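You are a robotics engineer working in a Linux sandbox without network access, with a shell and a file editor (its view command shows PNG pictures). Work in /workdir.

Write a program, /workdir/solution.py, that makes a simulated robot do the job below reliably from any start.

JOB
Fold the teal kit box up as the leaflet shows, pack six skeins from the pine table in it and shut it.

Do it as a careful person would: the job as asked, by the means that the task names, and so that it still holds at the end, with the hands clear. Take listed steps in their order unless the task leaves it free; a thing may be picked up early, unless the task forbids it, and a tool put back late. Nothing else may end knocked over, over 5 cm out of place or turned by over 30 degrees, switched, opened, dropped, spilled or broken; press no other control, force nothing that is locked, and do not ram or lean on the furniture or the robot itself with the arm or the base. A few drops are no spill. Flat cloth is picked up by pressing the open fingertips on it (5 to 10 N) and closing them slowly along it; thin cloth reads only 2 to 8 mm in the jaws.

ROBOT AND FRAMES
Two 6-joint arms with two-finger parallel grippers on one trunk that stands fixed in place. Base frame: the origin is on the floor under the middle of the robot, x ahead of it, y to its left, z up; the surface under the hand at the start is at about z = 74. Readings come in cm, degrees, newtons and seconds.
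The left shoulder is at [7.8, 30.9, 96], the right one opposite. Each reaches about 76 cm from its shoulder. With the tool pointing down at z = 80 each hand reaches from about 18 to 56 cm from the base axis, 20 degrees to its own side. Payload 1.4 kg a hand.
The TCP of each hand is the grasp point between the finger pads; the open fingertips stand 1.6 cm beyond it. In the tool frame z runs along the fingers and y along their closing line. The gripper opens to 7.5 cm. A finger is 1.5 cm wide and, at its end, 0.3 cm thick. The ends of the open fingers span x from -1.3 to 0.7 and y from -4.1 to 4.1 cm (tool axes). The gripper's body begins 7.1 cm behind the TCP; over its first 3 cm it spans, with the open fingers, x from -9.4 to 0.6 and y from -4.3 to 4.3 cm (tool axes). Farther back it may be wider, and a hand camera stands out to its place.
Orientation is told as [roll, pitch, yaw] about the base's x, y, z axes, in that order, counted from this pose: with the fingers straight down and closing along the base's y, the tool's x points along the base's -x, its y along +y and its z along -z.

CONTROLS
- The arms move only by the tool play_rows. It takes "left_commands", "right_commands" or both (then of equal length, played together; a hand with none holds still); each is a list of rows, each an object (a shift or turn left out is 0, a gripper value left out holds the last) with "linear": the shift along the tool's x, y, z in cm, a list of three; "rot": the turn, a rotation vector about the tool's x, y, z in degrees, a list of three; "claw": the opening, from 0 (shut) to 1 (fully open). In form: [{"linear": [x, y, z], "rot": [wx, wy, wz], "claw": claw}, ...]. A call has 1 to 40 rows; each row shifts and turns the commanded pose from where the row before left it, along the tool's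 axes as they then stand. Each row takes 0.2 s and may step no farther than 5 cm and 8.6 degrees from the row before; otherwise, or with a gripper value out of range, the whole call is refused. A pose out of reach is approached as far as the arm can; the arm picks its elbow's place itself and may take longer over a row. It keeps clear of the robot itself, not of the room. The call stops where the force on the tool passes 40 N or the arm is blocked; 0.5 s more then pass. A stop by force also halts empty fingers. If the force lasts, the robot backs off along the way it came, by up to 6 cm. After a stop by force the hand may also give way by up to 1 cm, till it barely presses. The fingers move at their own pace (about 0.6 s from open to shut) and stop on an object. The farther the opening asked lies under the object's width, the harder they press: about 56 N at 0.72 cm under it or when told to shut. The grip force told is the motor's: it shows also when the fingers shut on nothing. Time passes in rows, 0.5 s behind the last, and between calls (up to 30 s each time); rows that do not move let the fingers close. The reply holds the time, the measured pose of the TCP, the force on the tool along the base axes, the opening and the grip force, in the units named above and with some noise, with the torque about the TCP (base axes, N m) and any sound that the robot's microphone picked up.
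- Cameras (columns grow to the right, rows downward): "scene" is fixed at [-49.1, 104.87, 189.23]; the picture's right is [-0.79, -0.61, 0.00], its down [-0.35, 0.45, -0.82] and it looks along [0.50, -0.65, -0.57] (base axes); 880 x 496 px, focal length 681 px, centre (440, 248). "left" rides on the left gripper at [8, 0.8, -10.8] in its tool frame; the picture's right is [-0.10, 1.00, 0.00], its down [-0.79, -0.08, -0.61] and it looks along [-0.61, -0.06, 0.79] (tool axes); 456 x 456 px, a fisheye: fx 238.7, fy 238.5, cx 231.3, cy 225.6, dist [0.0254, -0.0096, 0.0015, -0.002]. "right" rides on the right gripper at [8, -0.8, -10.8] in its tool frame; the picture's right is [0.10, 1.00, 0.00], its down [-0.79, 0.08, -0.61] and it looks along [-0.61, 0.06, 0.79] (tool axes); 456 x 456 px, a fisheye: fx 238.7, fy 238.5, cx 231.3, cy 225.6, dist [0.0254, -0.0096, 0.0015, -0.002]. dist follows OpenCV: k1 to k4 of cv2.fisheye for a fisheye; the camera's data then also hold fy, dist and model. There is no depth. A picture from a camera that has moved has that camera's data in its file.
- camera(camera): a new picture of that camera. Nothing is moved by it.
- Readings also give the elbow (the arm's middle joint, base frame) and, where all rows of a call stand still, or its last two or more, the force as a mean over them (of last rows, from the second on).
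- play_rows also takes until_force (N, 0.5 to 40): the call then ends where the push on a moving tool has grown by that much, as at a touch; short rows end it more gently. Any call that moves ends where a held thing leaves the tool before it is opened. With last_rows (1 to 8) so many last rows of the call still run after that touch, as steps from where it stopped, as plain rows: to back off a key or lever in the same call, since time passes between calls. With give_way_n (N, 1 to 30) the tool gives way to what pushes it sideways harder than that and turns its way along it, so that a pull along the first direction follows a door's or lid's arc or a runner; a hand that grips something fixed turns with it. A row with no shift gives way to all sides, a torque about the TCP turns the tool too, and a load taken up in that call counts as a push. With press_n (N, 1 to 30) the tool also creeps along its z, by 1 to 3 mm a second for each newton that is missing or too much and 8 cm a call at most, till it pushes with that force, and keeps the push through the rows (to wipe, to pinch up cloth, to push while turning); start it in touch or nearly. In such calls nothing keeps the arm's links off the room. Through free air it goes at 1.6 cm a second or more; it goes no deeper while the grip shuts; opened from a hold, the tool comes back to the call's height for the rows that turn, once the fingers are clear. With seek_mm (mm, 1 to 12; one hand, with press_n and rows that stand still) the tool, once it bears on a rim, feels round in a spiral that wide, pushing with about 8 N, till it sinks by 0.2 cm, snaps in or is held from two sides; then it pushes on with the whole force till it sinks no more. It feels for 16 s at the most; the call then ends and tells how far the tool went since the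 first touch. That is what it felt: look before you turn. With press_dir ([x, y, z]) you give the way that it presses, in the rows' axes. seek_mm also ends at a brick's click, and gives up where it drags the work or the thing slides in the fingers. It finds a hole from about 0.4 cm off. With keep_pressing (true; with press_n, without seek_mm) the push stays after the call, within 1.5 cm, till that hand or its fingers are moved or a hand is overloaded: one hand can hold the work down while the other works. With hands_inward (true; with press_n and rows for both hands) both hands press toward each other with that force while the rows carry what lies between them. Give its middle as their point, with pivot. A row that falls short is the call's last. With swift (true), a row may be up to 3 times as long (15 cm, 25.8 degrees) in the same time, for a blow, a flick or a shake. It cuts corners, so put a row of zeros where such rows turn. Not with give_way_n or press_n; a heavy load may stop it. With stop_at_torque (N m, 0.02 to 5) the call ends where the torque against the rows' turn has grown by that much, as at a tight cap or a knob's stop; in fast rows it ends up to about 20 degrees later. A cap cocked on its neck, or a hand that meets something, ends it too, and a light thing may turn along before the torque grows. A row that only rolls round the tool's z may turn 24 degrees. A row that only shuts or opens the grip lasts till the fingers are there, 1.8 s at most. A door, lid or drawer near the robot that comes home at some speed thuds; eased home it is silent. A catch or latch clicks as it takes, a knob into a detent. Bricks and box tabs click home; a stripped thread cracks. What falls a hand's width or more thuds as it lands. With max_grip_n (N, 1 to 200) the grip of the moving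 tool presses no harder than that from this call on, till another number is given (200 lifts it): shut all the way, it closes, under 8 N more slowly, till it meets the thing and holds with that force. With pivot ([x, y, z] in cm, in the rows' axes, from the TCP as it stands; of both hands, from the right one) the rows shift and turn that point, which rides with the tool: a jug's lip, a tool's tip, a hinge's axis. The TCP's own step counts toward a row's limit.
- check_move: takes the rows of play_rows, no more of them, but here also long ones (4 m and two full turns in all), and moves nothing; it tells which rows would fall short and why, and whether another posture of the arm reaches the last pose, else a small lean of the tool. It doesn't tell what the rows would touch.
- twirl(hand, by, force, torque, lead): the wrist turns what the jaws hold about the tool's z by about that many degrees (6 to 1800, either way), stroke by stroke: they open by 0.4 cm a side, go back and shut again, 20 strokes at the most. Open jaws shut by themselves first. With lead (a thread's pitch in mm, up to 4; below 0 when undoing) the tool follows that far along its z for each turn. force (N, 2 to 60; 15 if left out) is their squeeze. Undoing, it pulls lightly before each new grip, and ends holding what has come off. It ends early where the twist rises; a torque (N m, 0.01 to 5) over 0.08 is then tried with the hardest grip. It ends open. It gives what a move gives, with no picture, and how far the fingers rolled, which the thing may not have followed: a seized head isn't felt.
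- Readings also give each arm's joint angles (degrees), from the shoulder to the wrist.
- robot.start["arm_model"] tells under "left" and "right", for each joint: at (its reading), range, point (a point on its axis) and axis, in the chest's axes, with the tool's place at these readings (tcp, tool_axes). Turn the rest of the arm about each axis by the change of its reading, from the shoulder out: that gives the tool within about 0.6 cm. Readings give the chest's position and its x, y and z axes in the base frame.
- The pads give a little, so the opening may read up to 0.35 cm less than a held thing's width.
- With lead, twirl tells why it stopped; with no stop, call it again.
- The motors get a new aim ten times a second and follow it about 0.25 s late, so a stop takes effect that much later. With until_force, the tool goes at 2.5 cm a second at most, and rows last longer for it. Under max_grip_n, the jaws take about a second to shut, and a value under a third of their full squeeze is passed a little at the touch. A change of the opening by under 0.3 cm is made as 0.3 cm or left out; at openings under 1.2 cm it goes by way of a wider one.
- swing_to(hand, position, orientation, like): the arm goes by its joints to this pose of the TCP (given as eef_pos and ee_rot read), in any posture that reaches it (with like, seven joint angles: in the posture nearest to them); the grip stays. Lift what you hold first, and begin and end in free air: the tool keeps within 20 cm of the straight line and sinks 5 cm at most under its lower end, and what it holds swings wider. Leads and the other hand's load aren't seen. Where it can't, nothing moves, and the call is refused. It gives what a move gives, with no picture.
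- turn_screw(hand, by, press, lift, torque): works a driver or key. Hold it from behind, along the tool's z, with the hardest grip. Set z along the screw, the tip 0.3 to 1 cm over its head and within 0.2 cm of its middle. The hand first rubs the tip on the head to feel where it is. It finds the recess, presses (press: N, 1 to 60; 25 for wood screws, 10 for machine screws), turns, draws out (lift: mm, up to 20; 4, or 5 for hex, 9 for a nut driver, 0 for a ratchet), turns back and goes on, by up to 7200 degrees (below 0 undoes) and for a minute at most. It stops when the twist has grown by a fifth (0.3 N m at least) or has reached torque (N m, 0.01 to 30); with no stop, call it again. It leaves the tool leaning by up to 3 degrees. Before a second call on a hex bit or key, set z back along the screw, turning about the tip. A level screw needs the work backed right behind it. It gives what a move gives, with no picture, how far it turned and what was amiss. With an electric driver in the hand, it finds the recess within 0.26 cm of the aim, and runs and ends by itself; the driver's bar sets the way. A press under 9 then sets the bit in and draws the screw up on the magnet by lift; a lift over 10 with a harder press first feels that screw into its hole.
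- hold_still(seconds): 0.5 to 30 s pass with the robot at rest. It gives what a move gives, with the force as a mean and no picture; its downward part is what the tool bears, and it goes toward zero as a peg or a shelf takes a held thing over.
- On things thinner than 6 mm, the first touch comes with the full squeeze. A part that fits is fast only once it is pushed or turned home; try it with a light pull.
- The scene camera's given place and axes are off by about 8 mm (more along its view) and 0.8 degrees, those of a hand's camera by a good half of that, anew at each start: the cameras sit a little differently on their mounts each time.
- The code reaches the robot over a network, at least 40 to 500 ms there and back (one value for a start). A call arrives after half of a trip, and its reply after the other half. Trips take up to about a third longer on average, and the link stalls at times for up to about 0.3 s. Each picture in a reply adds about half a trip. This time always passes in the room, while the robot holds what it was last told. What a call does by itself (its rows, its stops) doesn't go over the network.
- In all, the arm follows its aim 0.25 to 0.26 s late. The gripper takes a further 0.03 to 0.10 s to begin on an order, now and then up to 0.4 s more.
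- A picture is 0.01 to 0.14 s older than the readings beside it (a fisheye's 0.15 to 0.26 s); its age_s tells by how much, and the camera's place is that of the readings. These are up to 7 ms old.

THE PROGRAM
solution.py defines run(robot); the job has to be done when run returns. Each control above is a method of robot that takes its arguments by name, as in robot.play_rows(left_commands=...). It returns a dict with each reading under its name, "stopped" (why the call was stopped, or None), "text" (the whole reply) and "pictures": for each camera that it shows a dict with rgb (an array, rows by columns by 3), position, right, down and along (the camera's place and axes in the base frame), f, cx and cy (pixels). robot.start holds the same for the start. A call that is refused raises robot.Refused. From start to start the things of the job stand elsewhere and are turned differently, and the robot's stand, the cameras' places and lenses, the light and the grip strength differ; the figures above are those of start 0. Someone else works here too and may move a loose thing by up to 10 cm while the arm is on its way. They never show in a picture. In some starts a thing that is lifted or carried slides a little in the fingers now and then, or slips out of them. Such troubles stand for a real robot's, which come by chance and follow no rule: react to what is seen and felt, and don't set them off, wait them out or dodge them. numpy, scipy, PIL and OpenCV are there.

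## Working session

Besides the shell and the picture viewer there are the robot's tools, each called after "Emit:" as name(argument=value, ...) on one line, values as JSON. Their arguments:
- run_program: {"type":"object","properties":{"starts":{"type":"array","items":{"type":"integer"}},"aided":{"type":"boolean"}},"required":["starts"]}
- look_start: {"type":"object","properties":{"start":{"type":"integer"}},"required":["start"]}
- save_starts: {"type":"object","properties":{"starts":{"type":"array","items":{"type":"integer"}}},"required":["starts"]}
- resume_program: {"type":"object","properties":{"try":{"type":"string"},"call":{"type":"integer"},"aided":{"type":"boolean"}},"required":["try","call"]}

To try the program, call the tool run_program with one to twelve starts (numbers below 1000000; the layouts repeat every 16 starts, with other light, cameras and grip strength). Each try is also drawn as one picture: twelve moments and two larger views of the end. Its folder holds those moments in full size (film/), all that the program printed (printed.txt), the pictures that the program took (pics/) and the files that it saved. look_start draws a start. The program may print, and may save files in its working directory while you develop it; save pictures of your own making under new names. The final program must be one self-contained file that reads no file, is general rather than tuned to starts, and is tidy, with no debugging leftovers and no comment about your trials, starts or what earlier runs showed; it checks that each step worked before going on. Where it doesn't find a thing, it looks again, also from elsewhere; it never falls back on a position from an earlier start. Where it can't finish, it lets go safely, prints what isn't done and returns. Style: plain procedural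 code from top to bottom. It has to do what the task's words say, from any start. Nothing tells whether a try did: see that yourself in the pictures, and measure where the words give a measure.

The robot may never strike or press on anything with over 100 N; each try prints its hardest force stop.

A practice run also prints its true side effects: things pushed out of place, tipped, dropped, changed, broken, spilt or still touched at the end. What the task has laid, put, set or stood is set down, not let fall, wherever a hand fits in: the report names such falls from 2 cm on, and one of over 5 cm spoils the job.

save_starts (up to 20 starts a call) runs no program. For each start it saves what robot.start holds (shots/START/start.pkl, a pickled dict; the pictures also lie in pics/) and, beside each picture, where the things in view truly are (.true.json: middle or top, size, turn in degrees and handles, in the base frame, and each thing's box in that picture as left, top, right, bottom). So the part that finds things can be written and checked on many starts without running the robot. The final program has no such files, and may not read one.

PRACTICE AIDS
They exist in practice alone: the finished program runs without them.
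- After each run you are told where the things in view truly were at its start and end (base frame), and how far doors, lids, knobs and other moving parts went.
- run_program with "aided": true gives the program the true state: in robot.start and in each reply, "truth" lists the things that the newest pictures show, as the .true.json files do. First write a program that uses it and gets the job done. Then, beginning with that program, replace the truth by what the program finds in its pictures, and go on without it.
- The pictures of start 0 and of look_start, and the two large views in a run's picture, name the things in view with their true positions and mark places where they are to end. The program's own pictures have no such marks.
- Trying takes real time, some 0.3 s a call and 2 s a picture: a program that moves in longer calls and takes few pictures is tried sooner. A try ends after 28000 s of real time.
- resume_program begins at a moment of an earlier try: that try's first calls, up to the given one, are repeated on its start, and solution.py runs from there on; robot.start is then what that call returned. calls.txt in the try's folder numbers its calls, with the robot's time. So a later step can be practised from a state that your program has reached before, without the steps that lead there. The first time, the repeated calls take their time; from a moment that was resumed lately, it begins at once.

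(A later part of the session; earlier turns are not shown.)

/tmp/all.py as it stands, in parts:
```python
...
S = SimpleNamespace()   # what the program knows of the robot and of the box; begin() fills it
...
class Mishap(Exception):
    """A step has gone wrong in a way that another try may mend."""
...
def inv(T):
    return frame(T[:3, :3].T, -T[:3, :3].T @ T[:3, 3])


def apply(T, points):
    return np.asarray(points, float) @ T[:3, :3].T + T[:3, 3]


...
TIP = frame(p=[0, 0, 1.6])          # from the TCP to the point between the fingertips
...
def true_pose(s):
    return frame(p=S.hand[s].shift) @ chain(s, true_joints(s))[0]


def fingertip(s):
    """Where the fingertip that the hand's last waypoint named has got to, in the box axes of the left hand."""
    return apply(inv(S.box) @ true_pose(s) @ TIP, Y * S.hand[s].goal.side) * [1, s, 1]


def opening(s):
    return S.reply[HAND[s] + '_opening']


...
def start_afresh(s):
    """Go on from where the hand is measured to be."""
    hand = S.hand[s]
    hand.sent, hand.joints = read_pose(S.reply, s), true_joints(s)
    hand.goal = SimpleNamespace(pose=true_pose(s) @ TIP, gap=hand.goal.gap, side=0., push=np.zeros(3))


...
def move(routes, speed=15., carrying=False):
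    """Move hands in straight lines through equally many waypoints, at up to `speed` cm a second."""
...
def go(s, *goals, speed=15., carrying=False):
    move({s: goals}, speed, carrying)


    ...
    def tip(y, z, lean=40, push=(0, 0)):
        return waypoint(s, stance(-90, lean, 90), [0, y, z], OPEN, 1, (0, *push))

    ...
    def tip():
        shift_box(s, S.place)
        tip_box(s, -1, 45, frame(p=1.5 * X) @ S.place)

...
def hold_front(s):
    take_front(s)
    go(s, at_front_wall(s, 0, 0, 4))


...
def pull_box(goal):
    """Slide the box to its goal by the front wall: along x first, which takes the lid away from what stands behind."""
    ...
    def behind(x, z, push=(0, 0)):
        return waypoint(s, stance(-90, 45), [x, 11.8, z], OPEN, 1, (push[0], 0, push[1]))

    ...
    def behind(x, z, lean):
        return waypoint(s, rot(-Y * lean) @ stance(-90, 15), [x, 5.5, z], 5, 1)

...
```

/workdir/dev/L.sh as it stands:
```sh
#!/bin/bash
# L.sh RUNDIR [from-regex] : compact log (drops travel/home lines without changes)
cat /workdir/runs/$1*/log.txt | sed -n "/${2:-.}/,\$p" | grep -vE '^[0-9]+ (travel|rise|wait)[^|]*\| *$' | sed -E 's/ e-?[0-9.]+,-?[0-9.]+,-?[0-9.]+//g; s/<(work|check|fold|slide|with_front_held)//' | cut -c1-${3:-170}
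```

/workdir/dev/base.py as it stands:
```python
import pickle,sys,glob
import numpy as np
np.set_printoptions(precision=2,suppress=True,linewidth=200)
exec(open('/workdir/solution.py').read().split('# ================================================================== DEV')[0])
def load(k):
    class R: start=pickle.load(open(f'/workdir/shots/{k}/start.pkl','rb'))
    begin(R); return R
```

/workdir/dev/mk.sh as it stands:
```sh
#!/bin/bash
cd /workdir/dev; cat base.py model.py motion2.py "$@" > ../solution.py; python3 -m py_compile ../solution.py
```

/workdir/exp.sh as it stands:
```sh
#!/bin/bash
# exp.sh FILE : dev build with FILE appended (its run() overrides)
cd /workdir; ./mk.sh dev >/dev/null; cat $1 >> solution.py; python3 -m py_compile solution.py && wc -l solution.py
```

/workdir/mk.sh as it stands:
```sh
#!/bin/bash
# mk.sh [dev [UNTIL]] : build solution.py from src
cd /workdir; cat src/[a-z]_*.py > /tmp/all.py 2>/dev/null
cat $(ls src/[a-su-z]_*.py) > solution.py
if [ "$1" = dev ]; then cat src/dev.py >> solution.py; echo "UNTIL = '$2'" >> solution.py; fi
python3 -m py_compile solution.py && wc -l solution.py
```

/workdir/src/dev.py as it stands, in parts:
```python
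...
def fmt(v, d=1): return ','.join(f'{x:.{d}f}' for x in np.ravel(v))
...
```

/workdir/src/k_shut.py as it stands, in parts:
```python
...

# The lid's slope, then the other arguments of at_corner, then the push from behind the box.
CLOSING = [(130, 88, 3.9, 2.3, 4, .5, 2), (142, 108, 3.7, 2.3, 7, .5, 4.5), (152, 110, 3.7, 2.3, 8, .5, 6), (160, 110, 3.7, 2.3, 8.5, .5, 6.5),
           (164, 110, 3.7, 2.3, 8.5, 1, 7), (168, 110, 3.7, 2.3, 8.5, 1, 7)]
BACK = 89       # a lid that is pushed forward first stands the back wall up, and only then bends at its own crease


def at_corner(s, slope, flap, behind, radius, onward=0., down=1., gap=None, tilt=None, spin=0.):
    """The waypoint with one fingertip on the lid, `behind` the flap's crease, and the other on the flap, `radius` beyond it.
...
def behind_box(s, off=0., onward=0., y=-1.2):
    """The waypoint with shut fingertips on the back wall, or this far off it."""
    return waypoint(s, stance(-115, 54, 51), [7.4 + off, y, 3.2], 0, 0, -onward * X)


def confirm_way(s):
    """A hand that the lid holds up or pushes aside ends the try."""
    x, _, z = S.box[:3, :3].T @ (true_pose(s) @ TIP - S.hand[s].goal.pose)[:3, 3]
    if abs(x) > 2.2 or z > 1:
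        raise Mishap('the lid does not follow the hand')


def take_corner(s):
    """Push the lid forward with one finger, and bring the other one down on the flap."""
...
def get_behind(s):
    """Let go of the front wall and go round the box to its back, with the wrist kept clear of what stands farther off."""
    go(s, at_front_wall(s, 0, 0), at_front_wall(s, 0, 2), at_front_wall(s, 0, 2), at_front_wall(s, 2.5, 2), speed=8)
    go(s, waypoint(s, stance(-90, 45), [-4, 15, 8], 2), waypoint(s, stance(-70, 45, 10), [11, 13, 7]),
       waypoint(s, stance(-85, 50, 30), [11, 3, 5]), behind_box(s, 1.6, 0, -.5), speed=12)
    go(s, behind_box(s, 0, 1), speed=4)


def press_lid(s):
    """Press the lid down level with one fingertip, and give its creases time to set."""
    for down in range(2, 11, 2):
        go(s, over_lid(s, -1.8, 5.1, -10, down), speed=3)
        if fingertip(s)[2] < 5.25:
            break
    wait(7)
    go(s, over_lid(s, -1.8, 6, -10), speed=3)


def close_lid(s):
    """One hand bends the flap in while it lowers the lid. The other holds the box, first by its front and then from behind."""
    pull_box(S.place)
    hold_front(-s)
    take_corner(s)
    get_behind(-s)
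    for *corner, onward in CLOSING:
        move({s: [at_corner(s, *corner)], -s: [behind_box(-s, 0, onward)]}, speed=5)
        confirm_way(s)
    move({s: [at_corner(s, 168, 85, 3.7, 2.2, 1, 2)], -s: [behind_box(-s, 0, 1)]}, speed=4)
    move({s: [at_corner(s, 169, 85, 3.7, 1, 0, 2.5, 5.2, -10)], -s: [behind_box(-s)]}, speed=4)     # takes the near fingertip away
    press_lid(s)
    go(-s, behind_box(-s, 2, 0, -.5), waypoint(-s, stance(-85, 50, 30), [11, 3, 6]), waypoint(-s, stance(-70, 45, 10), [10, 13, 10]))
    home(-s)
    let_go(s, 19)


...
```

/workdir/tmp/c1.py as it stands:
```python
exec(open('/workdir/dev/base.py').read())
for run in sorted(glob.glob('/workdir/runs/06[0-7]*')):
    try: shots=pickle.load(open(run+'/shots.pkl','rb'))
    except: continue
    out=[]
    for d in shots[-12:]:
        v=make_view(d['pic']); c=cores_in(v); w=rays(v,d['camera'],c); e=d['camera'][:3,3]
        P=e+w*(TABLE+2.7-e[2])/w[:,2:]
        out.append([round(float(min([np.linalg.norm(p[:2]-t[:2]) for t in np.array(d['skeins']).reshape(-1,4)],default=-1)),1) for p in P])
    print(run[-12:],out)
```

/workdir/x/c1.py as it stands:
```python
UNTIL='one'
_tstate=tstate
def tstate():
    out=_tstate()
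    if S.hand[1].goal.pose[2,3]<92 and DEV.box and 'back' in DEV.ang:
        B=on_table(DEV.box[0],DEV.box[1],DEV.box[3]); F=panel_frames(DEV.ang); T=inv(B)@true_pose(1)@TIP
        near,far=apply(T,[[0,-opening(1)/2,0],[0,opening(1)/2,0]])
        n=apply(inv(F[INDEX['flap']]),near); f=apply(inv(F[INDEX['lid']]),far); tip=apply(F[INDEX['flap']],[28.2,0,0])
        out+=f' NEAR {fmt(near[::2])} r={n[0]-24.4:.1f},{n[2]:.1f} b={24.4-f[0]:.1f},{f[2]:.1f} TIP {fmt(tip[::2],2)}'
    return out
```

```bash
cd /workdir; python3 - <<'EOF'
import re
p='src/k_shut.py'; t=open(p).read()
a=t.index("# The lid's slope, then"); b=t.index("BACK = 89")
t=t[:a]+t[b:]
t=t.replace("BACK = 89       # a lid that is pushed forward first stands the back wall up, and only then bends at its own crease\n",
"BACK = 89       # a lid that is pushed forward first stands the back wall up, and only then bends at its own crease\nTUCKED = 105    # the flap's angle that takes its edge past the inner wall\n")
t=t.replace("[7.4 + off, y, 3.2]","[7.4 + off, y, 3.7]")
a=t.index("def close_lid(s):"); b=t.index("    press_lid(s)\n    go(-s")
t=t[:a]+'''def flap_angle(s):
    """How far the flap is bent, reckoned from the fingertips on the lid and the flap, and from those on the back wall."""
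    near, far = apply(inv(S.box) @ true_pose(s) @ TIP, np.outer([-s, s], Y * opening(s) / 2)) @ [1, 0, 1j]
    root = fingertip(-s)[0] - .45 + 4.8j
    along = np.exp(1j * (np.angle(far - root) + .3 / abs(far - root)))
    return np.angle((near - root) / along - 12.8, deg=True)


def tuck_flap(s):
    """Lower the lid while the push on the flap is trimmed to keep it bent, till the flap's edge is behind the inner wall."""
    def lower(slope, flap, onward, down=.7, radius=2.3, gap=None, tilt=None):
        move({s: [at_corner(s, slope, flap, 3.7, radius, onward, down, gap, tilt)], -s: [behind_box(-s, 0, .8 * onward)]}, speed=5)
        confirm_way(s)

    onward = 4
    lower(128, 90, onward)
    for _ in range(3):
        for slope in (138, 146, 151, 155, 158):
            lower(slope, TUCKED, onward)
            onward += np.clip((TUCKED - flap_angle(s)) / 15, -1.5, .8)
        lower(167, TUCKED, onward, 1.5)
        if fingertip(s)[2] < 7.5:
            lower(167, 90, 1, 2.5)
            return lower(168, 85, 0, 3, 1, 5.2, -10)     # takes the near fingertip away
        onward += 1
    raise Mishap('the flap does not go in')


def close_lid(s):
    """One hand bends the flap in while it lowers the lid. The other holds the box, first by its front and then from behind."""
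    pull_box(S.place)
    hold_front(-s)
    take_corner(s)
    get_behind(-s)
    tuck_flap(s)
'''+t[b:]
open(p,'w').write(t)
p='x/c1.py'; t=open(p).read()
t=t.replace("TIP {fmt(tip[::2],2)}'","TIP {fmt(tip[::2],2)} EST {flap_angle(1):.0f} push {np.linalg.norm(S.hand[1].goal.push):.1f}'")
open(p,'w').write(t)
EOF
./exp.sh x/c1.py
```

```text
1871 solution.py
```

Emit:
resume_program(try="073_start14", call=831, aided=true)

```text
start 14: the program ran to its end; ended at 1550 s after 39 calls; force stops 0; side effects: none; picture: runs/078_start14/film.png
truly, at the start (base frame, cm): teal kit box middle [37.6, -0.9, 74.1], turned -81.0 degrees; skein middle [39.2, -24.3, 75.3], turned -27.0 degrees; teal kit box inside top [37.8, -0.9, 74.3], turned -81.0 degrees; skein middle [47.1, -21.5, 75.3], turned 6.0 degrees; skein middle [30.0, -23.0, 75.3], turned -75.0 degrees; skein middle [53.0, 19.8, 75.3], turned -93.0 degrees; skein middle [29.1, 19.1, 75.3], turned -178.0 degrees; skein middle [40.4, 20.4, 75.3], turned -125.0 degrees; teal kit box right front ear middle [30.2, -14.3, 74.1], turned to -0.0 degrees (shut 90.0, open 0.0); teal kit box right side middle [39.6, -12.8, 74.1], turned to 0.0 degrees (shut 90.0, open 0.0); teal kit box front wall middle [28.5, -2.4, 74.1], turned to -0.0 degrees (shut 90.0, open 0.0); teal kit box wall top middle [25.8, -2.9, 74.1], turned to -0.0 degrees (shut 90.0, open 0.0); teal kit box inner wall middle [23.2, -3.3, 74.1], turned to -0.0 degrees (shut 90.0, open 0.0); teal kit box right back ear middle [48.7, -11.3, 74.1], turned to 0.0 degrees (shut 90.0, open 0.0); teal kit box left front ear middle [26.3, 9.4, 74.1], turned to -0.0 degrees (shut 90.0, open 0.0); teal kit box left side middle [35.7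, 10.9, 74.1], turned to 0.0 degrees (shut 90.0, open 0.0)
truly, at the end (base frame, cm): teal kit box inside top [34.4, 0.5, 74.3], turned -90.0 degrees; leaf pair middle [27.5, 36.8, 79.5], turned 0.0 degrees; leaf pair middle [27.5, 42.0, 79.5], turned 0.0 degrees; teal kit box left side middle [34.3, 10.1, 76.5], turned to 89.6 degrees (shut 90.0, open 0.0); teal kit box left lid wing middle [34.8, 9.6, 76.8], turned to 93.4 degrees (shut 90.0, open 0.0); teal kit box right side middle [34.2, -9.2, 76.5], turned to 89.6 degrees (shut 90.0, open 0.0); teal kit box right lid wing middle [34.7, -8.7, 76.8], turned to 90.7 degrees (shut 90.0, open 0.0); leaf pair middle [27.5, 47.2, 79.5], turned 0.0 degrees; leaf stand middle [27.5, 47.2, 75.5], turned -90.0 degrees; teal kit box wall top middle [27.6, 0.5, 78.9], turned to 78.8 degrees (shut 90.0, open 0.0); teal kit box lid middle [35.0, 0.5, 78.6], turned to 94.7 degrees (shut 90.0, open 0.0); leaf pair middle [27.5, 52.4, 79.5], turned 0.0 degrees; teal kit box inner wall middle [28.0, 0.5, 76.7], turned to 100.2 degrees (shut 90.0, open 0.0); teal kit box lid flap middle [28.5, 0.5, 76.5], turned to 85.0 degrees (shut 90.0, open 0.0); teal kit box front wall middle [27.3, 0.5, 76.5], turned to 89.5 degrees (shut 90.0, open 0.0); teal kit box back wall middle [41.3, 0.4, 76.5], turned to 87.5 degrees (shut 90.0, open 0.0)
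truly, parts that move: teal kit box right front ear turns from 90 (shut) to 0 (open) degrees: -0 at the start, -0 to -0 on the way, -0 at the end; teal kit box right side turns from 90 (shut) to 0 (open) degrees: 0 at the start, 0 to 89.6 on the way, 89.6 at the end; teal kit box front wall turns from 90 (shut) to 0 (open) degrees: -0 at the start, -0 to 90.4 on the way, 89.5 at the end; teal kit box wall top turns from 90 (shut) to 0 (open) degrees: -0 at the start, -0 to 78.8 on the way, 78.8 at the end; teal kit box inner wall turns from 90 (shut) to 0 (open) degrees: -0 at the start, -0 to 102.7 on the way, 100.2 at the end; teal kit box right back ear turns from 90 (shut) to 0 (open) degrees: 0 at the start, 0 to 90 on the way, 89.6 at the end; teal kit box left front ear turns from 90 (shut) to 0 (open) degrees: -0 at the start, -0 to -0 on the way, -0 at the end; teal kit box left side turns from 90 (shut) to 0 (open) degrees: 0 at the start, 0 to 89.6 on the way, 89.6 at the end
```

```bash
cd /workdir; dev/L.sh 078_start14 resumed 230 2>/dev/null | sed -n '11,50p'
```

```text
842 take_corner:1601<close_lid L 2.20,0.38,15.83 F-1,0,1 o3.4 | box 34.6,0.1,74.2,1.0,0.0 lid=24 NEAR -0.4,17.5 r=2.0,-0.6 b=0.9,-0.3 TIP -2.32,17.27 EST 64 push 1.0
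843 take_corner:1602<close_lid L 1.87,-0.05,15.96 F-0,1,-1 o3.1 | box 34.6,0.1,74.1,1.0,0.0 flap=57 NEAR -1.1,17.0 r=2.5,-0.2 b=0.6,-0.1 TIP -2.36,17.04 EST 78 push 1.0
844 take_corner:1604<close_lid L 2.57,0.17,14.07 F1,1,-4 o3.8 | flap=88 lid=27 NEAR -1.0,15.4 r=2.0,-0.0 b=2.6,-0.3 TIP -2.61,14.66 EST 107 push 4.4
845 get_behind:1610<close_lid R -6.43,6.82,5.69 F-0,1,2 o2.0 | inner=101 NEAR -1.0,15.4 r=2.0,-0.0 b=2.6,-0.3 TIP -2.61,14.66 EST 108 push 4.4
846 get_behind:1611<close_lid R 8.68,-0.43,3.54 F-0,1,1 o0.0 | beR=90 beL=90 NEAR -1.0,15.4 r=2.0,0.0 b=2.6,-0.3 TIP -2.61,14.66 EST 60 push 4.4
847 get_behind:1613<close_lid R 7.43,-0.92,3.42 F-2,-0,-0 o0.0 |  NEAR -1.0,15.4 r=2.0,0.0 b=2.6,-0.3 TIP -2.61,14.66 EST 83 push 4.4
848 lower:1637<tuck_flap L 1.36,0.44,12.13 F2,0,-4 o4.7 R 6.98,-1.02,3.48 F-3,0,0 o0.0 | box 34.3,0.2,74.1,1.0,0.0 flap=88 lid=38 NEAR -2.8,13.6 r=2.0,0.1 b=3.8,-0.4 TIP -4.26,12.65 EST 89 push 4.1
849 lower:1637<tuck_flap L -0.08,0.45,11.15 F3,-0,-4 o4.3 R 6.96,-1.03,3.47 F-3,0,0 o0.0 | box 34.3,0.2,74.1,0.0,0.0 flap=95 lid=49 NEAR -4.1,11.5 r=1.9,0.1 b=3.7,-0.4 TIP -5.25,10.10 EST 97 push 4.1
850 lower:1637<tuck_flap L -0.81,0.44,10.10 F4,-0,-4 o4.0 R 6.95,-1.05,3.47 F-3,0,0 o0.0 | flap=101 lid=56 NEAR -4.7,9.9 r=1.9,0.1 b=3.7,-0.3 TIP -5.46,8.22 EST 103 push 4.6
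851 lower:1637<tuck_flap L -1.24,0.45,9.46 F5,-0,-4 o4.0 R 6.96,-1.06,3.48 F-3,0,0 o0.0 | lid=62 NEAR -5.1,8.9 r=1.9,0.1 b=3.7,-0.4 TIP -5.71,7.11 EST 103 push 4.7
852 lower:1637<tuck_flap L -1.57,0.45,8.78 F5,-0,-4 o4.1 R 6.96,-1.06,3.48 F-4,0,0 o0.0 | back=90 lid=67 NEAR -5.3,7.9 r=2.0,0.1 b=3.7,-0.2 TIP -5.78,6.20 EST 103 push 4.9
853 lower:1637<tuck_flap L -1.67,0.47,8.37 F5,-0,-3 o4.1 R 7.04,-1.08,3.50 F-4,1,0 o0.0 | box 34.3,0.2,74.1,1.0,0.0 back=89 lid=70 NEAR -5.4,7.3 r=2.0,0.1 b=3.7,-0.3 TIP -5.76,5.55 EST 103 push 5.0
854 lower:1637<tuck_flap L -2.10,0.48,6.99 F6,-0,-4 o4.1 R 7.07,-1.11,3.50 F-4,1,0 o0.0 | box 34.3,0.3,74.1,0.0,0.0 back=88 lid=82 NEAR -5.6,5.3 r=1.9,0.0 b=3.6,-0.3 TIP -5.58,3.40 EST 104 push 5.3
855 lower:1637<tuck_flap L -2.14,0.54,6.76 F1,-0,-4 o4.6 R 7.22,-1.11,3.81 F-1,0,-0 o0.0 | box 34.2,0.4,74.1,0.0,0.0 flap=92 back=86 lid=83 NEAR -6.2,5.1 r=2.1,-0.3 b=3.6,-0.2 TIP -6.06,3.36 EST 82 push 2.7
856 lower:1637<tuck_flap L -2.08,0.65,6.65 F-1,1,-0 o5.2 R 7.36,-1.29,3.65 F-1,1,1 o0.0 | box 34.1,0.4,74.1,0.0,0.0  NEAR -6.8,7.6 r=-0.3,-1.3 b=3.8,-0.1 TIP -6.06,3.36 EST -12 push 3.0
857 press_lid:1619<close_lid L -1.45,0.68,4.94 F-0,-1,-3 o7.5 | box 34.3,0.5,74.1,0.0,0.0 back=88 flap=85 lid=94 NEAR -8.6,6.2 r=-1.7,-2.9 b=4.5,-0.3 TIP -6.00,0.58 EST -30 push 2.0
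858 wait:604<press_lid:1622 L -1.46,0.67,4.93 F-1,-0,-2 o7.5 R 7.34,-1.29,3.69 F-1,1,1 o0.0 | rim=79 inner=100 NEAR -8.6,6.2 r=-1.6,-2.9 b=4.5,-0.3 TIP -6.00,0.58 EST -30 push 2.0
859 press_lid:1623<close_lid L -1.82,0.71,5.96 F-0,-0,2 o7.5 |  NEAR -9.0,7.2 r=-2.7,-3.3 b=4.1,-1.3 TIP -6.00,0.58 EST -13 push 0.0
860 close_lid:1662<close R 9.81,13.03,9.95 F-0,1,1 o0.0 | box 34.2,0.5,74.1,0.0,0.0 sL=90 NEAR -8.9,7.2 r=-2.7,-3.2 b=4.2,-1.3 TIP -6.00,0.58 EST -9 push 0.0
861 travel:577<home:619 R -2.93,27.05,18.92 F-0,-0,3 o7.5 |  NEAR -8.8,7.3 r=-2.7,-3.1 b=4.3,-1.3 TIP -6.00,0.58 EST 159 push 0.0
   LOOK#1 L inspect:771 True 34.1,0.6,-0.5 true 34.2,0.5,74.1,0.0,0.0 back=84.4(87.5) lid=95.7(94.7) fit 222/0.87/0.00/0.14
MARK shut call 870 time 1550.3 | sR=89 feR=89 beR=90 sL=90 beL=90 feL=90 back=88 front=90 inner=100 rim=79 wL=94 lid=94 wR=91 flap=85
FINISHED
```

```bash
cd /workdir; cp x/c1.py x/c2.py; cat >> x/c2.py <<'EOF'
_close_lid=close_lid
def close_lid(s):
    S.hand[1].shift=S.hand[1].shift+ERR; start_afresh(1); _close_lid(s)
ERR=np.array([.45,0,.3])
EOF
./exp.sh x/c2.py
```

```text
1875 solution.py
```

Emit:
resume_program(try="073_start14", call=831, aided=true)

```text
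start 14: the program ran to its end; ended at 1734 s after 120 calls; force stops 0; side effects: none; picture: runs/079_start14/film.png
truly, at the start (base frame, cm): teal kit box middle [37.6, -0.9, 74.1], turned -81.0 degrees; skein middle [39.2, -24.3, 75.3], turned -27.0 degrees; teal kit box inside top [37.8, -0.9, 74.3], turned -81.0 degrees; skein middle [47.1, -21.5, 75.3], turned 6.0 degrees; skein middle [30.0, -23.0, 75.3], turned -75.0 degrees; skein middle [53.0, 19.8, 75.3], turned -93.0 degrees; skein middle [29.1, 19.1, 75.3], turned -178.0 degrees; skein middle [40.4, 20.4, 75.3], turned -125.0 degrees; teal kit box right front ear middle [30.2, -14.3, 74.1], turned to -0.0 degrees (shut 90.0, open 0.0); teal kit box right side middle [39.6, -12.8, 74.1], turned to 0.0 degrees (shut 90.0, open 0.0); teal kit box front wall middle [28.5, -2.4, 74.1], turned to -0.0 degrees (shut 90.0, open 0.0); teal kit box wall top middle [25.8, -2.9, 74.1], turned to -0.0 degrees (shut 90.0, open 0.0); teal kit box inner wall middle [23.2, -3.3, 74.1], turned to -0.0 degrees (shut 90.0, open 0.0); teal kit box right back ear middle [48.7, -11.3, 74.1], turned to 0.0 degrees (shut 90.0, open 0.0); teal kit box left front ear middle [26.3, 9.4, 74.1], turned to -0.0 degrees (shut 90.0, open 0.0); teal kit box left side middle [35.7, 10.9, 74.1], turned to 0.0 degrees (shut 90.0, open 0.0)
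truly, at the end (base frame, cm): teal kit box middle [32.3, 1.7, 74.1], turned -76.0 degrees; skein middle [28.9, 6.6, 75.6], turned -166.0 degrees; teal kit box inside top [32.5, 1.7, 74.3], turned -76.0 degrees; skein middle [35.3, 2.0, 75.6], turned -115.0 degrees; skein middle [29.8, 0.7, 75.6], turned 15.0 degrees; skein middle [34.3, 7.9, 75.6], turned -83.0 degrees; skein middle [35.9, -3.6, 75.6], turned -12.0 degrees; skein middle [31.0, -4.6, 75.6], turned -93.0 degrees; leaf pair middle [27.5, 36.8, 79.5], turned 0.0 degrees; teal kit box left lid wing middle [42.0, 13.4, 84.1], turned to 93.8 degrees (shut 90.0, open 0.0); leaf pair middle [27.5, 42.0, 79.5], turned 0.0 degrees; teal kit box left side middle [30.0, 11.1, 76.5], turned to 88.8 degrees (shut 90.0, open 0.0); teal kit box left back ear middle [37.1, 10.1, 76.6], turned to 88.8 degrees (shut 90.0, open 0.0); leaf pair middle [27.5, 47.2, 79.5], turned 0.0 degrees; teal kit box right side middle [34.7, -7.7, 76.5], turned to 88.6 degrees (shut 90.0, open 0.0); teal kit box lid flap middle [48.0, 5.6, 90.2], turned to 52.9 degrees (shut 90.0, open 0.0)
truly, parts that move: teal kit box right front ear turns from 90 (shut) to 0 (open) degrees: -0 at the start, -0 to -0 on the way, -0 at the end; teal kit box right side turns from 90 (shut) to 0 (open) degrees: 0 at the start, 0 to 88.7 on the way, 88.6 at the end; teal kit box front wall turns from 90 (shut) to 0 (open) degrees: -0 at the start, -0 to 90.5 on the way, 89.5 at the end; teal kit box wall top turns from 90 (shut) to 0 (open) degrees: -0 at the start, -0 to 78.1 on the way, 77.7 at the end; teal kit box inner wall turns from 90 (shut) to 0 (open) degrees: -0 at the start, -0 to 102.8 on the way, 101.2 at the end; teal kit box right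 back ear turns from 90 (shut) to 0 (open) degrees: 0 at the start, 0 to 90.1 on the way, 88.7 at the end; teal kit box left front ear turns from 90 (shut) to 0 (open) degrees: -0 at the start, -0 to -0 on the way, -0 at the end; teal kit box left side turns from 90 (shut) to 0 (open) degrees: 0 at the start, 0 to 88.8 on the way, 88.8 at the end
```

```bash
cd /workdir; dev/L.sh 079_start14 resumed 230 2>/dev/null | sed -n '11,50p' | grep -v get_behind | sed -E 's/NEAR .* TIP/TIP/' | head -30; sed -i 's/^ERR=.*/ERR=np.array([-.45,0,-.3])/' x/c2.py; ./exp.sh x/c2.py
```

```text
843 take_corner:1602<close_lid L 1.89,0.10,16.08 F-0,1,-0 o3.1 | flap=55 TIP -2.81,16.82 EST 75 push 1.0
844 take_corner:1604<close_lid L 2.43,0.25,15.06 F2,0,-6 o3.7 | flap=65 lid=28 TIP -3.07,15.96 EST 93 push 4.4
   BACKOFF Mishap('the lid does not follow the hand')
845 rise:611<back_off:825 L 0.86,0.19,15.77 F0,0,-2 o5.0 | flap=66 lid=27 TIP -2.91,16.04 EST 95 push 0.0
846 rise:611<back_off:825 R -6.57,7.07,2.86 F-0,1,1 o2.1 | inner=102 TIP -2.91,16.04 EST 96 push 0.0
847 rise:611<back_off:829 L 1.32,0.18,17.58 F-0,0,-0 o5.0 | box 33.8,0.2,74.2,3.0,0.0 flap=54 lid=19 back=87 TIP 0.16,18.57 EST 72 push 0.0
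848 travel:577<home:619 L -2.63,27.06,19.12 F0,-0,3 o7.2 | box 33.0,0.8,74.1,9.0,0.0 beR=89 back=44
854 travel:577<inspect:770 L -0.08,7.82,22.72 F-0,0,1 o7.2 | lid=11
   LOOK#1 L inspect:771 True 33.4,0.8,9.5 true 33.0,0.8,74.1,9.0,0.0 back=43.4(43.8) lid=10.2(10.9) fit 194/0.84/0.01/0.14
   LOOK#2 R confirm_place:992<take_front True 32.9,0.9,9.1 true 33.0,0.8,74.1,9.0,0.0 fit 71/0.62/0.01/0.12
860 take_front:1308 R -6.40,6.98,3.33 F1,-1,-2 o4.0 | box 33.1,0.8,74.1,9.0,0.0 
861 take_front:1309 R -6.57,6.95,3.04 F-0,1,1 o1.1 | box 33.3,1.2,74.1,10.0,0.0 
862 grip:596<take_front:1310 R -6.52,7.01,3.03 F-0,0,0 o0.9 | inner=102
863 slide:1330 R -6.52,6.97,3.06 F0,-1,-2 o0.9 | box 34.7,0.2,74.2,1.0,0.0 
864 release_front:1321 R -6.29,6.97,10.17 F0,-0,-0 o3.5 | box 34.7,0.2,74.1,1.0,0.0 inner=101
   LOOK#3 R inspect:771 True 34.6,0.3,0.3 true 34.7,0.2,74.1,1.0,0.0 fit 145/0.75/0.00/0.13
   LOOK#4 R confirm_place:992<take_front True 34.5,0.3,0.2 true 34.7,0.2,74.1,1.0,0.0 fit 68/0.60/0.01/0.12
873 take_front:1308<hold_front R -6.48,6.98,3.16 F-0,0,1 o4.0 | 
874 take_front:1309<hold_front R -6.55,7.03,2.98 F-0,1,2 o1.2 | 
875 grip:596<take_front:1310 R -6.58,7.00,2.98 F-0,1,2 o0.9 | inner=102
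876 hold_front:1317<close_lid R -6.58,7.07,2.92 F0,0,-3 o0.9 | 
878 take_corner:1594<close_lid L 19.61,0.65,11.58 F-0,-0,1 o7.2 |  TIP 16.59,17.46 EST 2 push 0.0
879 take_corner:1595<close_lid L 7.28,0.86,15.99 F-1,-0,1 o7.3 | box 34.7,0.2,74.2,1.0,0.0 lid=16 back=82 TIP 2.37,19.32 EST 83 push 1.0
880 take_corner:1600<close_lid L 2.33,0.71,15.68 F-1,-0,0 o7.3 | lid=30 back=91 TIP -3.37,16.38 EST 82 push 1.0
881 take_corner:1601<close_lid L 1.88,0.58,15.86 F-0,0,1 o3.4 | box 34.6,0.2,74.1,1.0,0.0 flap=50 lid=31 TIP -3.56,16.42 EST 66 push 1.0
882 take_corner:1602<close_lid L 1.82,0.36,15.84 F-1,0,-0 o3.1 | flap=53 TIP -3.59,16.23 EST 80 push 1.0
883 take_corner:1604<close_lid L 2.47,0.46,15.37 F1,-0,-7 o3.7 |  TIP -3.59,16.23 EST 87 push 4.4
   BACKOFF Mishap('the lid does not follow the hand')
884 rise:611<back_off:825 L 1.00,0.31,16.01 F-0,-0,-4 o4.9 | flap=55 TIP -3.60,16.15 EST 91 push 0.0
885 rise:611<back_off:825 R -6.73,7.20,2.82 F-0,0,1 o2.1 | flap=58 inner=101 TIP -3.62,15.90 EST 92 push 0.0
1875 solution.py
```

Emit:
resume_program(try="073_start14", call=831, aided=true)

```text
start 14: the program ran to its end; ended at 1550 s after 39 calls; force stops 0; side effects: none; picture: runs/080_start14/film.png
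truly, at the start (base frame, cm): teal kit box middle [37.6, -0.9, 74.1], turned -81.0 degrees; skein middle [39.2, -24.3, 75.3], turned -27.0 degrees; teal kit box inside top [37.8, -0.9, 74.3], turned -81.0 degrees; skein middle [47.1, -21.5, 75.3], turned 6.0 degrees; skein middle [30.0, -23.0, 75.3], turned -75.0 degrees; skein middle [53.0, 19.8, 75.3], turned -93.0 degrees; skein middle [29.1, 19.1, 75.3], turned -178.0 degrees; skein middle [40.4, 20.4, 75.3], turned -125.0 degrees; teal kit box right front ear middle [30.2, -14.3, 74.1], turned to -0.0 degrees (shut 90.0, open 0.0); teal kit box right side middle [39.6, -12.8, 74.1], turned to 0.0 degrees (shut 90.0, open 0.0); teal kit box front wall middle [28.5, -2.4, 74.1], turned to -0.0 degrees (shut 90.0, open 0.0); teal kit box wall top middle [25.8, -2.9, 74.1], turned to -0.0 degrees (shut 90.0, open 0.0); teal kit box inner wall middle [23.2, -3.3, 74.1], turned to -0.0 degrees (shut 90.0, open 0.0); teal kit box right back ear middle [48.7, -11.3, 74.1], turned to 0.0 degrees (shut 90.0, open 0.0); teal kit box left front ear middle [26.3, 9.4, 74.1], turned to -0.0 degrees (shut 90.0, open 0.0); teal kit box left side middle [35.7, 10.9, 74.1], turned to 0.0 degrees (shut 90.0, open 0.0)
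truly, at the end (base frame, cm): leaf pair middle [27.5, 36.8, 79.5], turned 0.0 degrees; leaf pair middle [27.5, 42.0, 79.5], turned 0.0 degrees; teal kit box left lid wing middle [34.7, 9.4, 77.2], turned to 93.6 degrees (shut 90.0, open 0.0); teal kit box left side middle [34.3, 10.0, 76.5], turned to 89.1 degrees (shut 90.0, open 0.0); teal kit box right lid wing middle [34.7, -8.8, 77.2], turned to 90.7 degrees (shut 90.0, open 0.0); teal kit box right side middle [34.3, -9.3, 76.5], turned to 89.1 degrees (shut 90.0, open 0.0); leaf pair middle [27.5, 47.2, 79.5], turned 0.0 degrees; leaf stand middle [27.5, 47.2, 75.5], turned -90.0 degrees; teal kit box lid middle [35.0, 0.4, 79.0], turned to 91.7 degrees (shut 90.0, open 0.0); teal kit box wall top middle [27.7, 0.4, 78.9], turned to 77.7 degrees (shut 90.0, open 0.0); leaf pair middle [27.5, 52.4, 79.5], turned 0.0 degrees; teal kit box lid flap middle [28.5, 0.4, 77.2], turned to 87.8 degrees (shut 90.0, open 0.0); teal kit box inner wall middle [28.1, 0.4, 76.7], turned to 101.3 degrees (shut 90.0, open 0.0); teal kit box front wall middle [27.4, 0.4, 76.5], turned to 89.5 degrees (shut 90.0, open 0.0); teal kit box back wall middle [41.3, 0.4, 76.5], turned to 87.2 degrees (shut 90.0, open 0.0); leaflet middle [63.3, -39.5, 87.3], turned -94.0 degrees
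truly, parts that move: teal kit box right front ear turns from 90 (shut) to 0 (open) degrees: -0 at the start, -0 to -0 on the way, -0 at the end; teal kit box right side turns from 90 (shut) to 0 (open) degrees: 0 at the start, 0 to 89.1 on the way, 89.1 at the end; teal kit box front wall turns from 90 (shut) to 0 (open) degrees: -0 at the start, -0 to 90.4 on the way, 89.5 at the end; teal kit box wall top turns from 90 (shut) to 0 (open) degrees: -0 at the start, -0 to 77.8 on the way, 77.7 at the end; teal kit box inner wall turns from 90 (shut) to 0 (open) degrees: -0 at the start, -0 to 102.6 on the way, 101.3 at the end; teal kit box right back ear turns from 90 (shut) to 0 (open) degrees: 0 at the start, 0 to 90.1 on the way, 89.4 at the end; teal kit box left front ear turns from 90 (shut) to 0 (open) degrees: -0 at the start, -0 to -0 on the way, -0 at the end; teal kit box left side turns from 90 (shut) to 0 (open) degrees: 0 at the start, 0 to 89.1 on the way, 89.1 at the end
```

```bash
cd /workdir; dev/L.sh 080_start14 resumed 230 2>/dev/null | sed -n '11,50p' | grep -v get_behind | sed -E 's/NEAR .* TIP/TIP/' | head -30
```

```text
843 take_corner:1602<close_lid L 1.97,-0.02,16.16 F-1,1,-0 o3.1 | box 34.6,0.0,74.1,1.0,0.0 flap=57 TIP -1.79,17.49 EST 73 push 1.0
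844 take_corner:1604<close_lid L 2.75,0.12,14.20 F1,1,-2 o3.7 | flap=90 lid=22 back=90 TIP -1.60,15.27 EST 104 push 4.4
848 lower:1637<tuck_flap L 1.49,0.47,12.36 F2,0,-4 o4.7 R 6.81,-1.03,3.50 F-3,0,0 o0.0 | box 34.1,0.2,74.1,0.0,0.0 flap=94 lid=33 TIP -3.20,13.40 EST 92 push 4.1
849 lower:1637<tuck_flap L 0.11,0.47,11.43 F3,-0,-4 o4.0 R 6.79,-1.03,3.49 F-3,0,0 o0.0 | flap=108 lid=43 TIP -3.85,10.92 EST 105 push 4.1
850 lower:1637<tuck_flap L -0.82,0.43,10.37 F4,-0,-4 o4.0 R 6.79,-1.03,3.49 F-3,0,0 o0.0 | flap=109 lid=52 TIP -4.56,9.19 EST 105 push 4.1
851 lower:1637<tuck_flap L -1.30,0.45,9.69 F4,-0,-4 o4.0 R 6.80,-1.03,3.48 F-3,0,1 o0.0 | flap=110 lid=57 TIP -4.84,8.10 EST 104 push 4.1
852 lower:1637<tuck_flap L -1.53,0.44,8.98 F4,-0,-3 o4.0 R 6.81,-1.04,3.48 F-3,0,1 o0.0 | flap=114 lid=62 TIP -4.84,7.03 EST 107 push 4.1
853 lower:1637<tuck_flap L -1.71,0.41,8.56 F4,-0,-3 o4.0 R 6.82,-1.04,3.48 F-3,0,1 o0.0 | lid=65 TIP -4.94,6.35 EST 108 push 4.0
854 lower:1637<tuck_flap L -2.21,0.40,7.19 F6,-1,-6 o4.0 R 6.87,-1.04,3.49 F-3,0,1 o0.0 | back=89 lid=77 TIP -4.90,4.28 EST 106 push 4.0
855 lower:1637<tuck_flap L -2.19,0.39,7.01 F2,-0,-4 o4.5 R 7.07,-1.03,3.61 F-1,-0,0 o0.0 | box 34.2,0.3,74.1,0.0,0.0 flap=106 TIP -5.40,4.25 EST 86 push 2.7
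856 lower:1637<tuck_flap L -1.92,0.46,6.92 F-1,1,-1 o5.1 R 7.44,-1.28,3.75 F-0,0,0 o0.0 | box 34.1,0.3,74.1,0.0,0.0 back=87 flap=93 lid=79 beR=89 TIP -6.09,4.32 EST -5 push 3.0
857 press_lid:1619<close_lid L -1.50,0.47,5.12 F-0,-0,-3 o7.5 | box 34.3,0.4,74.1,0.0,0.0 flap=88 lid=91 TIP -6.00,1.48 EST -26 push 2.0
858 wait:604<press_lid:1622 L -1.52,0.47,5.08 F-0,-0,-2 o7.5 R 7.42,-1.28,3.76 F-0,0,1 o0.0 | back=87 TIP -6.02,1.32 EST -26 push 2.0
859 press_lid:1623<close_lid L -1.71,0.62,6.11 F-0,-0,1 o7.5 |  TIP -6.02,1.32 EST -11 push 0.0
860 close_lid:1662<close_lid R 9.96,13.02,10.02 F-0,0,1 o0.0 |  TIP -6.02,1.32 EST -8 push 0.0
861 travel:577<home:619 R -2.92,27.05,18.99 F-0,-0,2 o7.5 |  TIP -6.02,1.32 EST 158 push 0.0
   LOOK#1 L inspect:771 True 33.7,0.5,-0.1 true 34.3,0.4,74.1,0.0,0.0 back=85.4(87.2) lid=95.2(91.7) fit 208/0.83/0.00/0.14
MARK shut call 870 time 1549.7 | sR=89 feR=89 beR=89 sL=88 beL=90 feL=90 back=87 front=90 inner=101 rim=78 wL=94 lid=91 wR=91 flap=88
FINISHED
```

```bash
cd /workdir
dev/L.sh 079_start14 resumed 230 2>/dev/null | grep -E "take_corner|BACKOFF|lower|LOOK|GAVE" | cut -c1-220 | head -50
```

```text
   LOOK#0 R confirm_place:992<take_front True 34.5,0.0,0.8 true 34.6,0.0,74.1,1.0,0.0 fit 65/0.61/0.02/0.12
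839 take_corner:1594<close_lid L 21.11,0.39,10.89 F0,-0,-1 o7.3 |  NEAR 13.8,9.5 r=-1.9,6.2 b=-0.1,-1.8 TIP 19.18,16.00 EST 0 push 0.0
840 take_corner:1595<close_lid L 7.13,0.36,16.32 F-1,1,2 o7.3 | box 34.6,0.0,74.2,1.0,0.0 lid=5 back=88 NEAR -0.2,17.6 r=5.5,3.7 b=1.3,-0.5 TIP 3.18,19.77 EST 82 push 1.0
841 take_corner:1600<close_lid L 2.72,0.39,15.91 F-2,-0,-0 o7.3 | box 34.6,0.0,74.2,1.0,1.0 lid=24 beR=90 back=91 NEAR -3.0,19.4 r=4.9,-1.9 b=0.9,-0.7 TIP -2.25,17.31 EST 80 push 1.0
842 take_corner:1601<close_lid L 2.17,0.39,15.98 F-1,0,0 o3.4 | box 34.6,0.0,74.1,1.0,0.0 lid=26 NEAR -0.4,17.6 r=1.6,-1.1 b=0.7,-0.8 TIP -2.79,16.91 EST 62 push 1.0
843 take_corner:1602<close_lid L 1.89,0.10,16.08 F-0,1,-0 o3.1 | flap=55 NEAR -1.1,17.1 r=2.1,-0.5 b=0.5,-0.6 TIP -2.81,16.82 EST 75 push 1.0
844 take_corner:1604<close_lid L 2.43,0.25,15.06 F2,0,-6 o3.7 | flap=65 lid=28 NEAR -1.2,16.4 r=1.9,-0.3 b=1.6,-0.8 TIP -3.07,15.96 EST 93 push 4.4
   BACKOFF Mishap('the lid does not follow the hand')
   LOOK#1 L inspect:771 True 33.4,0.8,9.5 true 33.0,0.8,74.1,9.0,0.0 back=43.4(43.8) lid=10.2(10.9) fit 194/0.84/0.01/0.14
   LOOK#2 R confirm_place:992<take_front True 32.9,0.9,9.1 true 33.0,0.8,74.1,9.0,0.0 fit 71/0.62/0.01/0.12
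   LOOK#3 R inspect:771 True 34.6,0.3,0.3 true 34.7,0.2,74.1,1.0,0.0 fit 145/0.75/0.00/0.13
   LOOK#4 R confirm_place:992<take_front True 34.5,0.3,0.2 true 34.7,0.2,74.1,1.0,0.0 fit 68/0.60/0.01/0.12
878 take_corner:1594<close_lid L 19.61,0.65,11.58 F-0,-0,1 o7.2 |  NEAR 12.3,10.3 r=-1.6,6.4 b=0.9,-2.6 TIP 16.59,17.46 EST 2 push 0.0
879 take_corner:1595<close_lid L 7.28,0.86,15.99 F-1,-0,1 o7.3 | box 34.7,0.2,74.2,1.0,0.0 lid=16 back=82 NEAR -0.1,17.4 r=5.1,2.9 b=1.6,-1.1 TIP 2.37,19.32 EST 83 push 1.0
880 take_corner:1600<close_lid L 2.33,0.71,15.68 F-1,-0,0 o7.3 | lid=30 back=91 NEAR -3.3,19.3 r=4.0,-2.9 b=1.0,-1.3 TIP -3.37,16.38 EST 82 push 1.0
881 take_corner:1601<close_lid L 1.88,0.58,15.86 F-0,0,1 o3.4 | box 34.6,0.2,74.1,1.0,0.0 flap=50 lid=31 NEAR -0.6,17.5 r=1.0,-1.5 b=0.8,-1.4 TIP -3.56,16.42 EST 66 push 1.0
882 take_corner:1602<close_lid L 1.82,0.36,15.84 F-1,0,-0 o3.1 | flap=53 NEAR -1.1,16.9 r=1.3,-0.9 b=0.8,-1.3 TIP -3.59,16.23 EST 80 push 1.0
883 take_corner:1604<close_lid L 2.47,0.46,15.37 F1,-0,-7 o3.7 |  NEAR -1.0,16.7 r=1.3,-0.7 b=1.5,-1.6 TIP -3.59,16.23 EST 87 push 4.4
   BACKOFF Mishap('the lid does not follow the hand')
   LOOK#5 L inspect:771 True 32.6,1.7,18.1 true 31.9,1.7,74.1,18.0,0.0 back=43.9(44.8) lid=14.8(13.3) fit 143/0.57/0.01/0.14
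   LOOK#6 R confirm_place:992<take_front True 31.8,1.8,18.1 true 31.9,1.7,74.1,18.0,0.0 fit 75/0.62/0.00/0.12
   LOOK#7 R inspect:771 True 34.5,0.6,0.4 true 34.5,0.6,74.1,1.0,0.0 fit 141/0.73/0.01/0.13
   LOOK#8 R confirm_place:992<take_front True 34.4,0.7,0.6 true 34.5,0.6,74.1,1.0,0.0 fit 70/0.62/0.01/0.12
917 take_corner:1594<close_lid L 18.98,0.73,12.58 F-1,-0,0 o7.5 |  NEAR 11.7,11.2 r=-0.9,6.2 b=0.4,-2.5 TIP 15.70,17.88 EST 4 push 0.0
918 take_corner:1595<close_lid L 7.37,0.53,16.17 F-2,1,3 o7.5 | box 34.4,0.5,74.2,1.0,0.0 lid=19 back=81 NEAR 0.1,17.4 r=5.0,2.6 b=1.5,-1.5 TIP 2.27,19.23 EST 82 push 1.0
919 take_corner:1600<close_lid L 2.32,0.55,15.80 F-1,0,2 o7.5 | flap=52 lid=31 beR=90 back=91 NEAR -3.3,19.4 r=3.7,-3.2 b=1.1,-1.9 TIP -3.67,16.21 EST 82 push 1.0
920 take_corner:1601<close_lid L 2.01,0.39,15.99 F-1,1,2 o3.4 | box 34.4,0.5,74.1,1.0,0.0 flap=48 lid=32 NEAR -0.4,17.6 r=0.7,-1.9 b=0.8,-1.9 TIP -3.82,16.31 EST 62 push 1.0
921 take_corner:1602<close_lid L 1.97,0.10,16.08 F-1,1,0 o3.1 | flap=51 lid=32 NEAR -0.9,17.1 r=1.1,-1.2 b=0.7,-1.8 TIP -3.72,16.22 EST 73 push 1.0
922 take_corner:1604<close_lid L 2.59,0.18,15.58 F1,-0,-9 o3.8 | box 34.4,0.6,74.1,1.0,0.0 flap=50 NEAR -0.9,16.9 r=1.1,-1.0 b=1.4,-2.0 TIP -3.71,16.29 EST 81 push 4.4
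   BACKOFF Mishap('the lid does not follow the hand')
   LOOK#9 L inspect:771 True 33.3,1.5,13.6 true 32.3,1.7,74.1,14.0,0.0 back=91.4(44.6) lid=74.5(14.3) fit 99/0.40/0.01/0.16
   LOOK#10 L inspect:771 False 33.3,1.5,13.6 true 32.3,1.7,74.1,14.0,0.0 back=91.4(44.6) lid=74.5(14.3) fit 63/0.44/0.02/0.17
   LOOK#11 L inspect:771 False 33.3,1.5,13.6 true 32.3,1.7,74.1,14.0,0.0 back=91.4(44.6) lid=74.5(14.3) fit 160/0.80/0.00/0.14
   LOOK#12 L inspect:771 True 32.9,1.4,13.6 true 32.3,1.7,74.1,14.0,0.0 back=89.4(44.6) lid=84.6(14.3) fit 76/0.50/0.01/0.20
```

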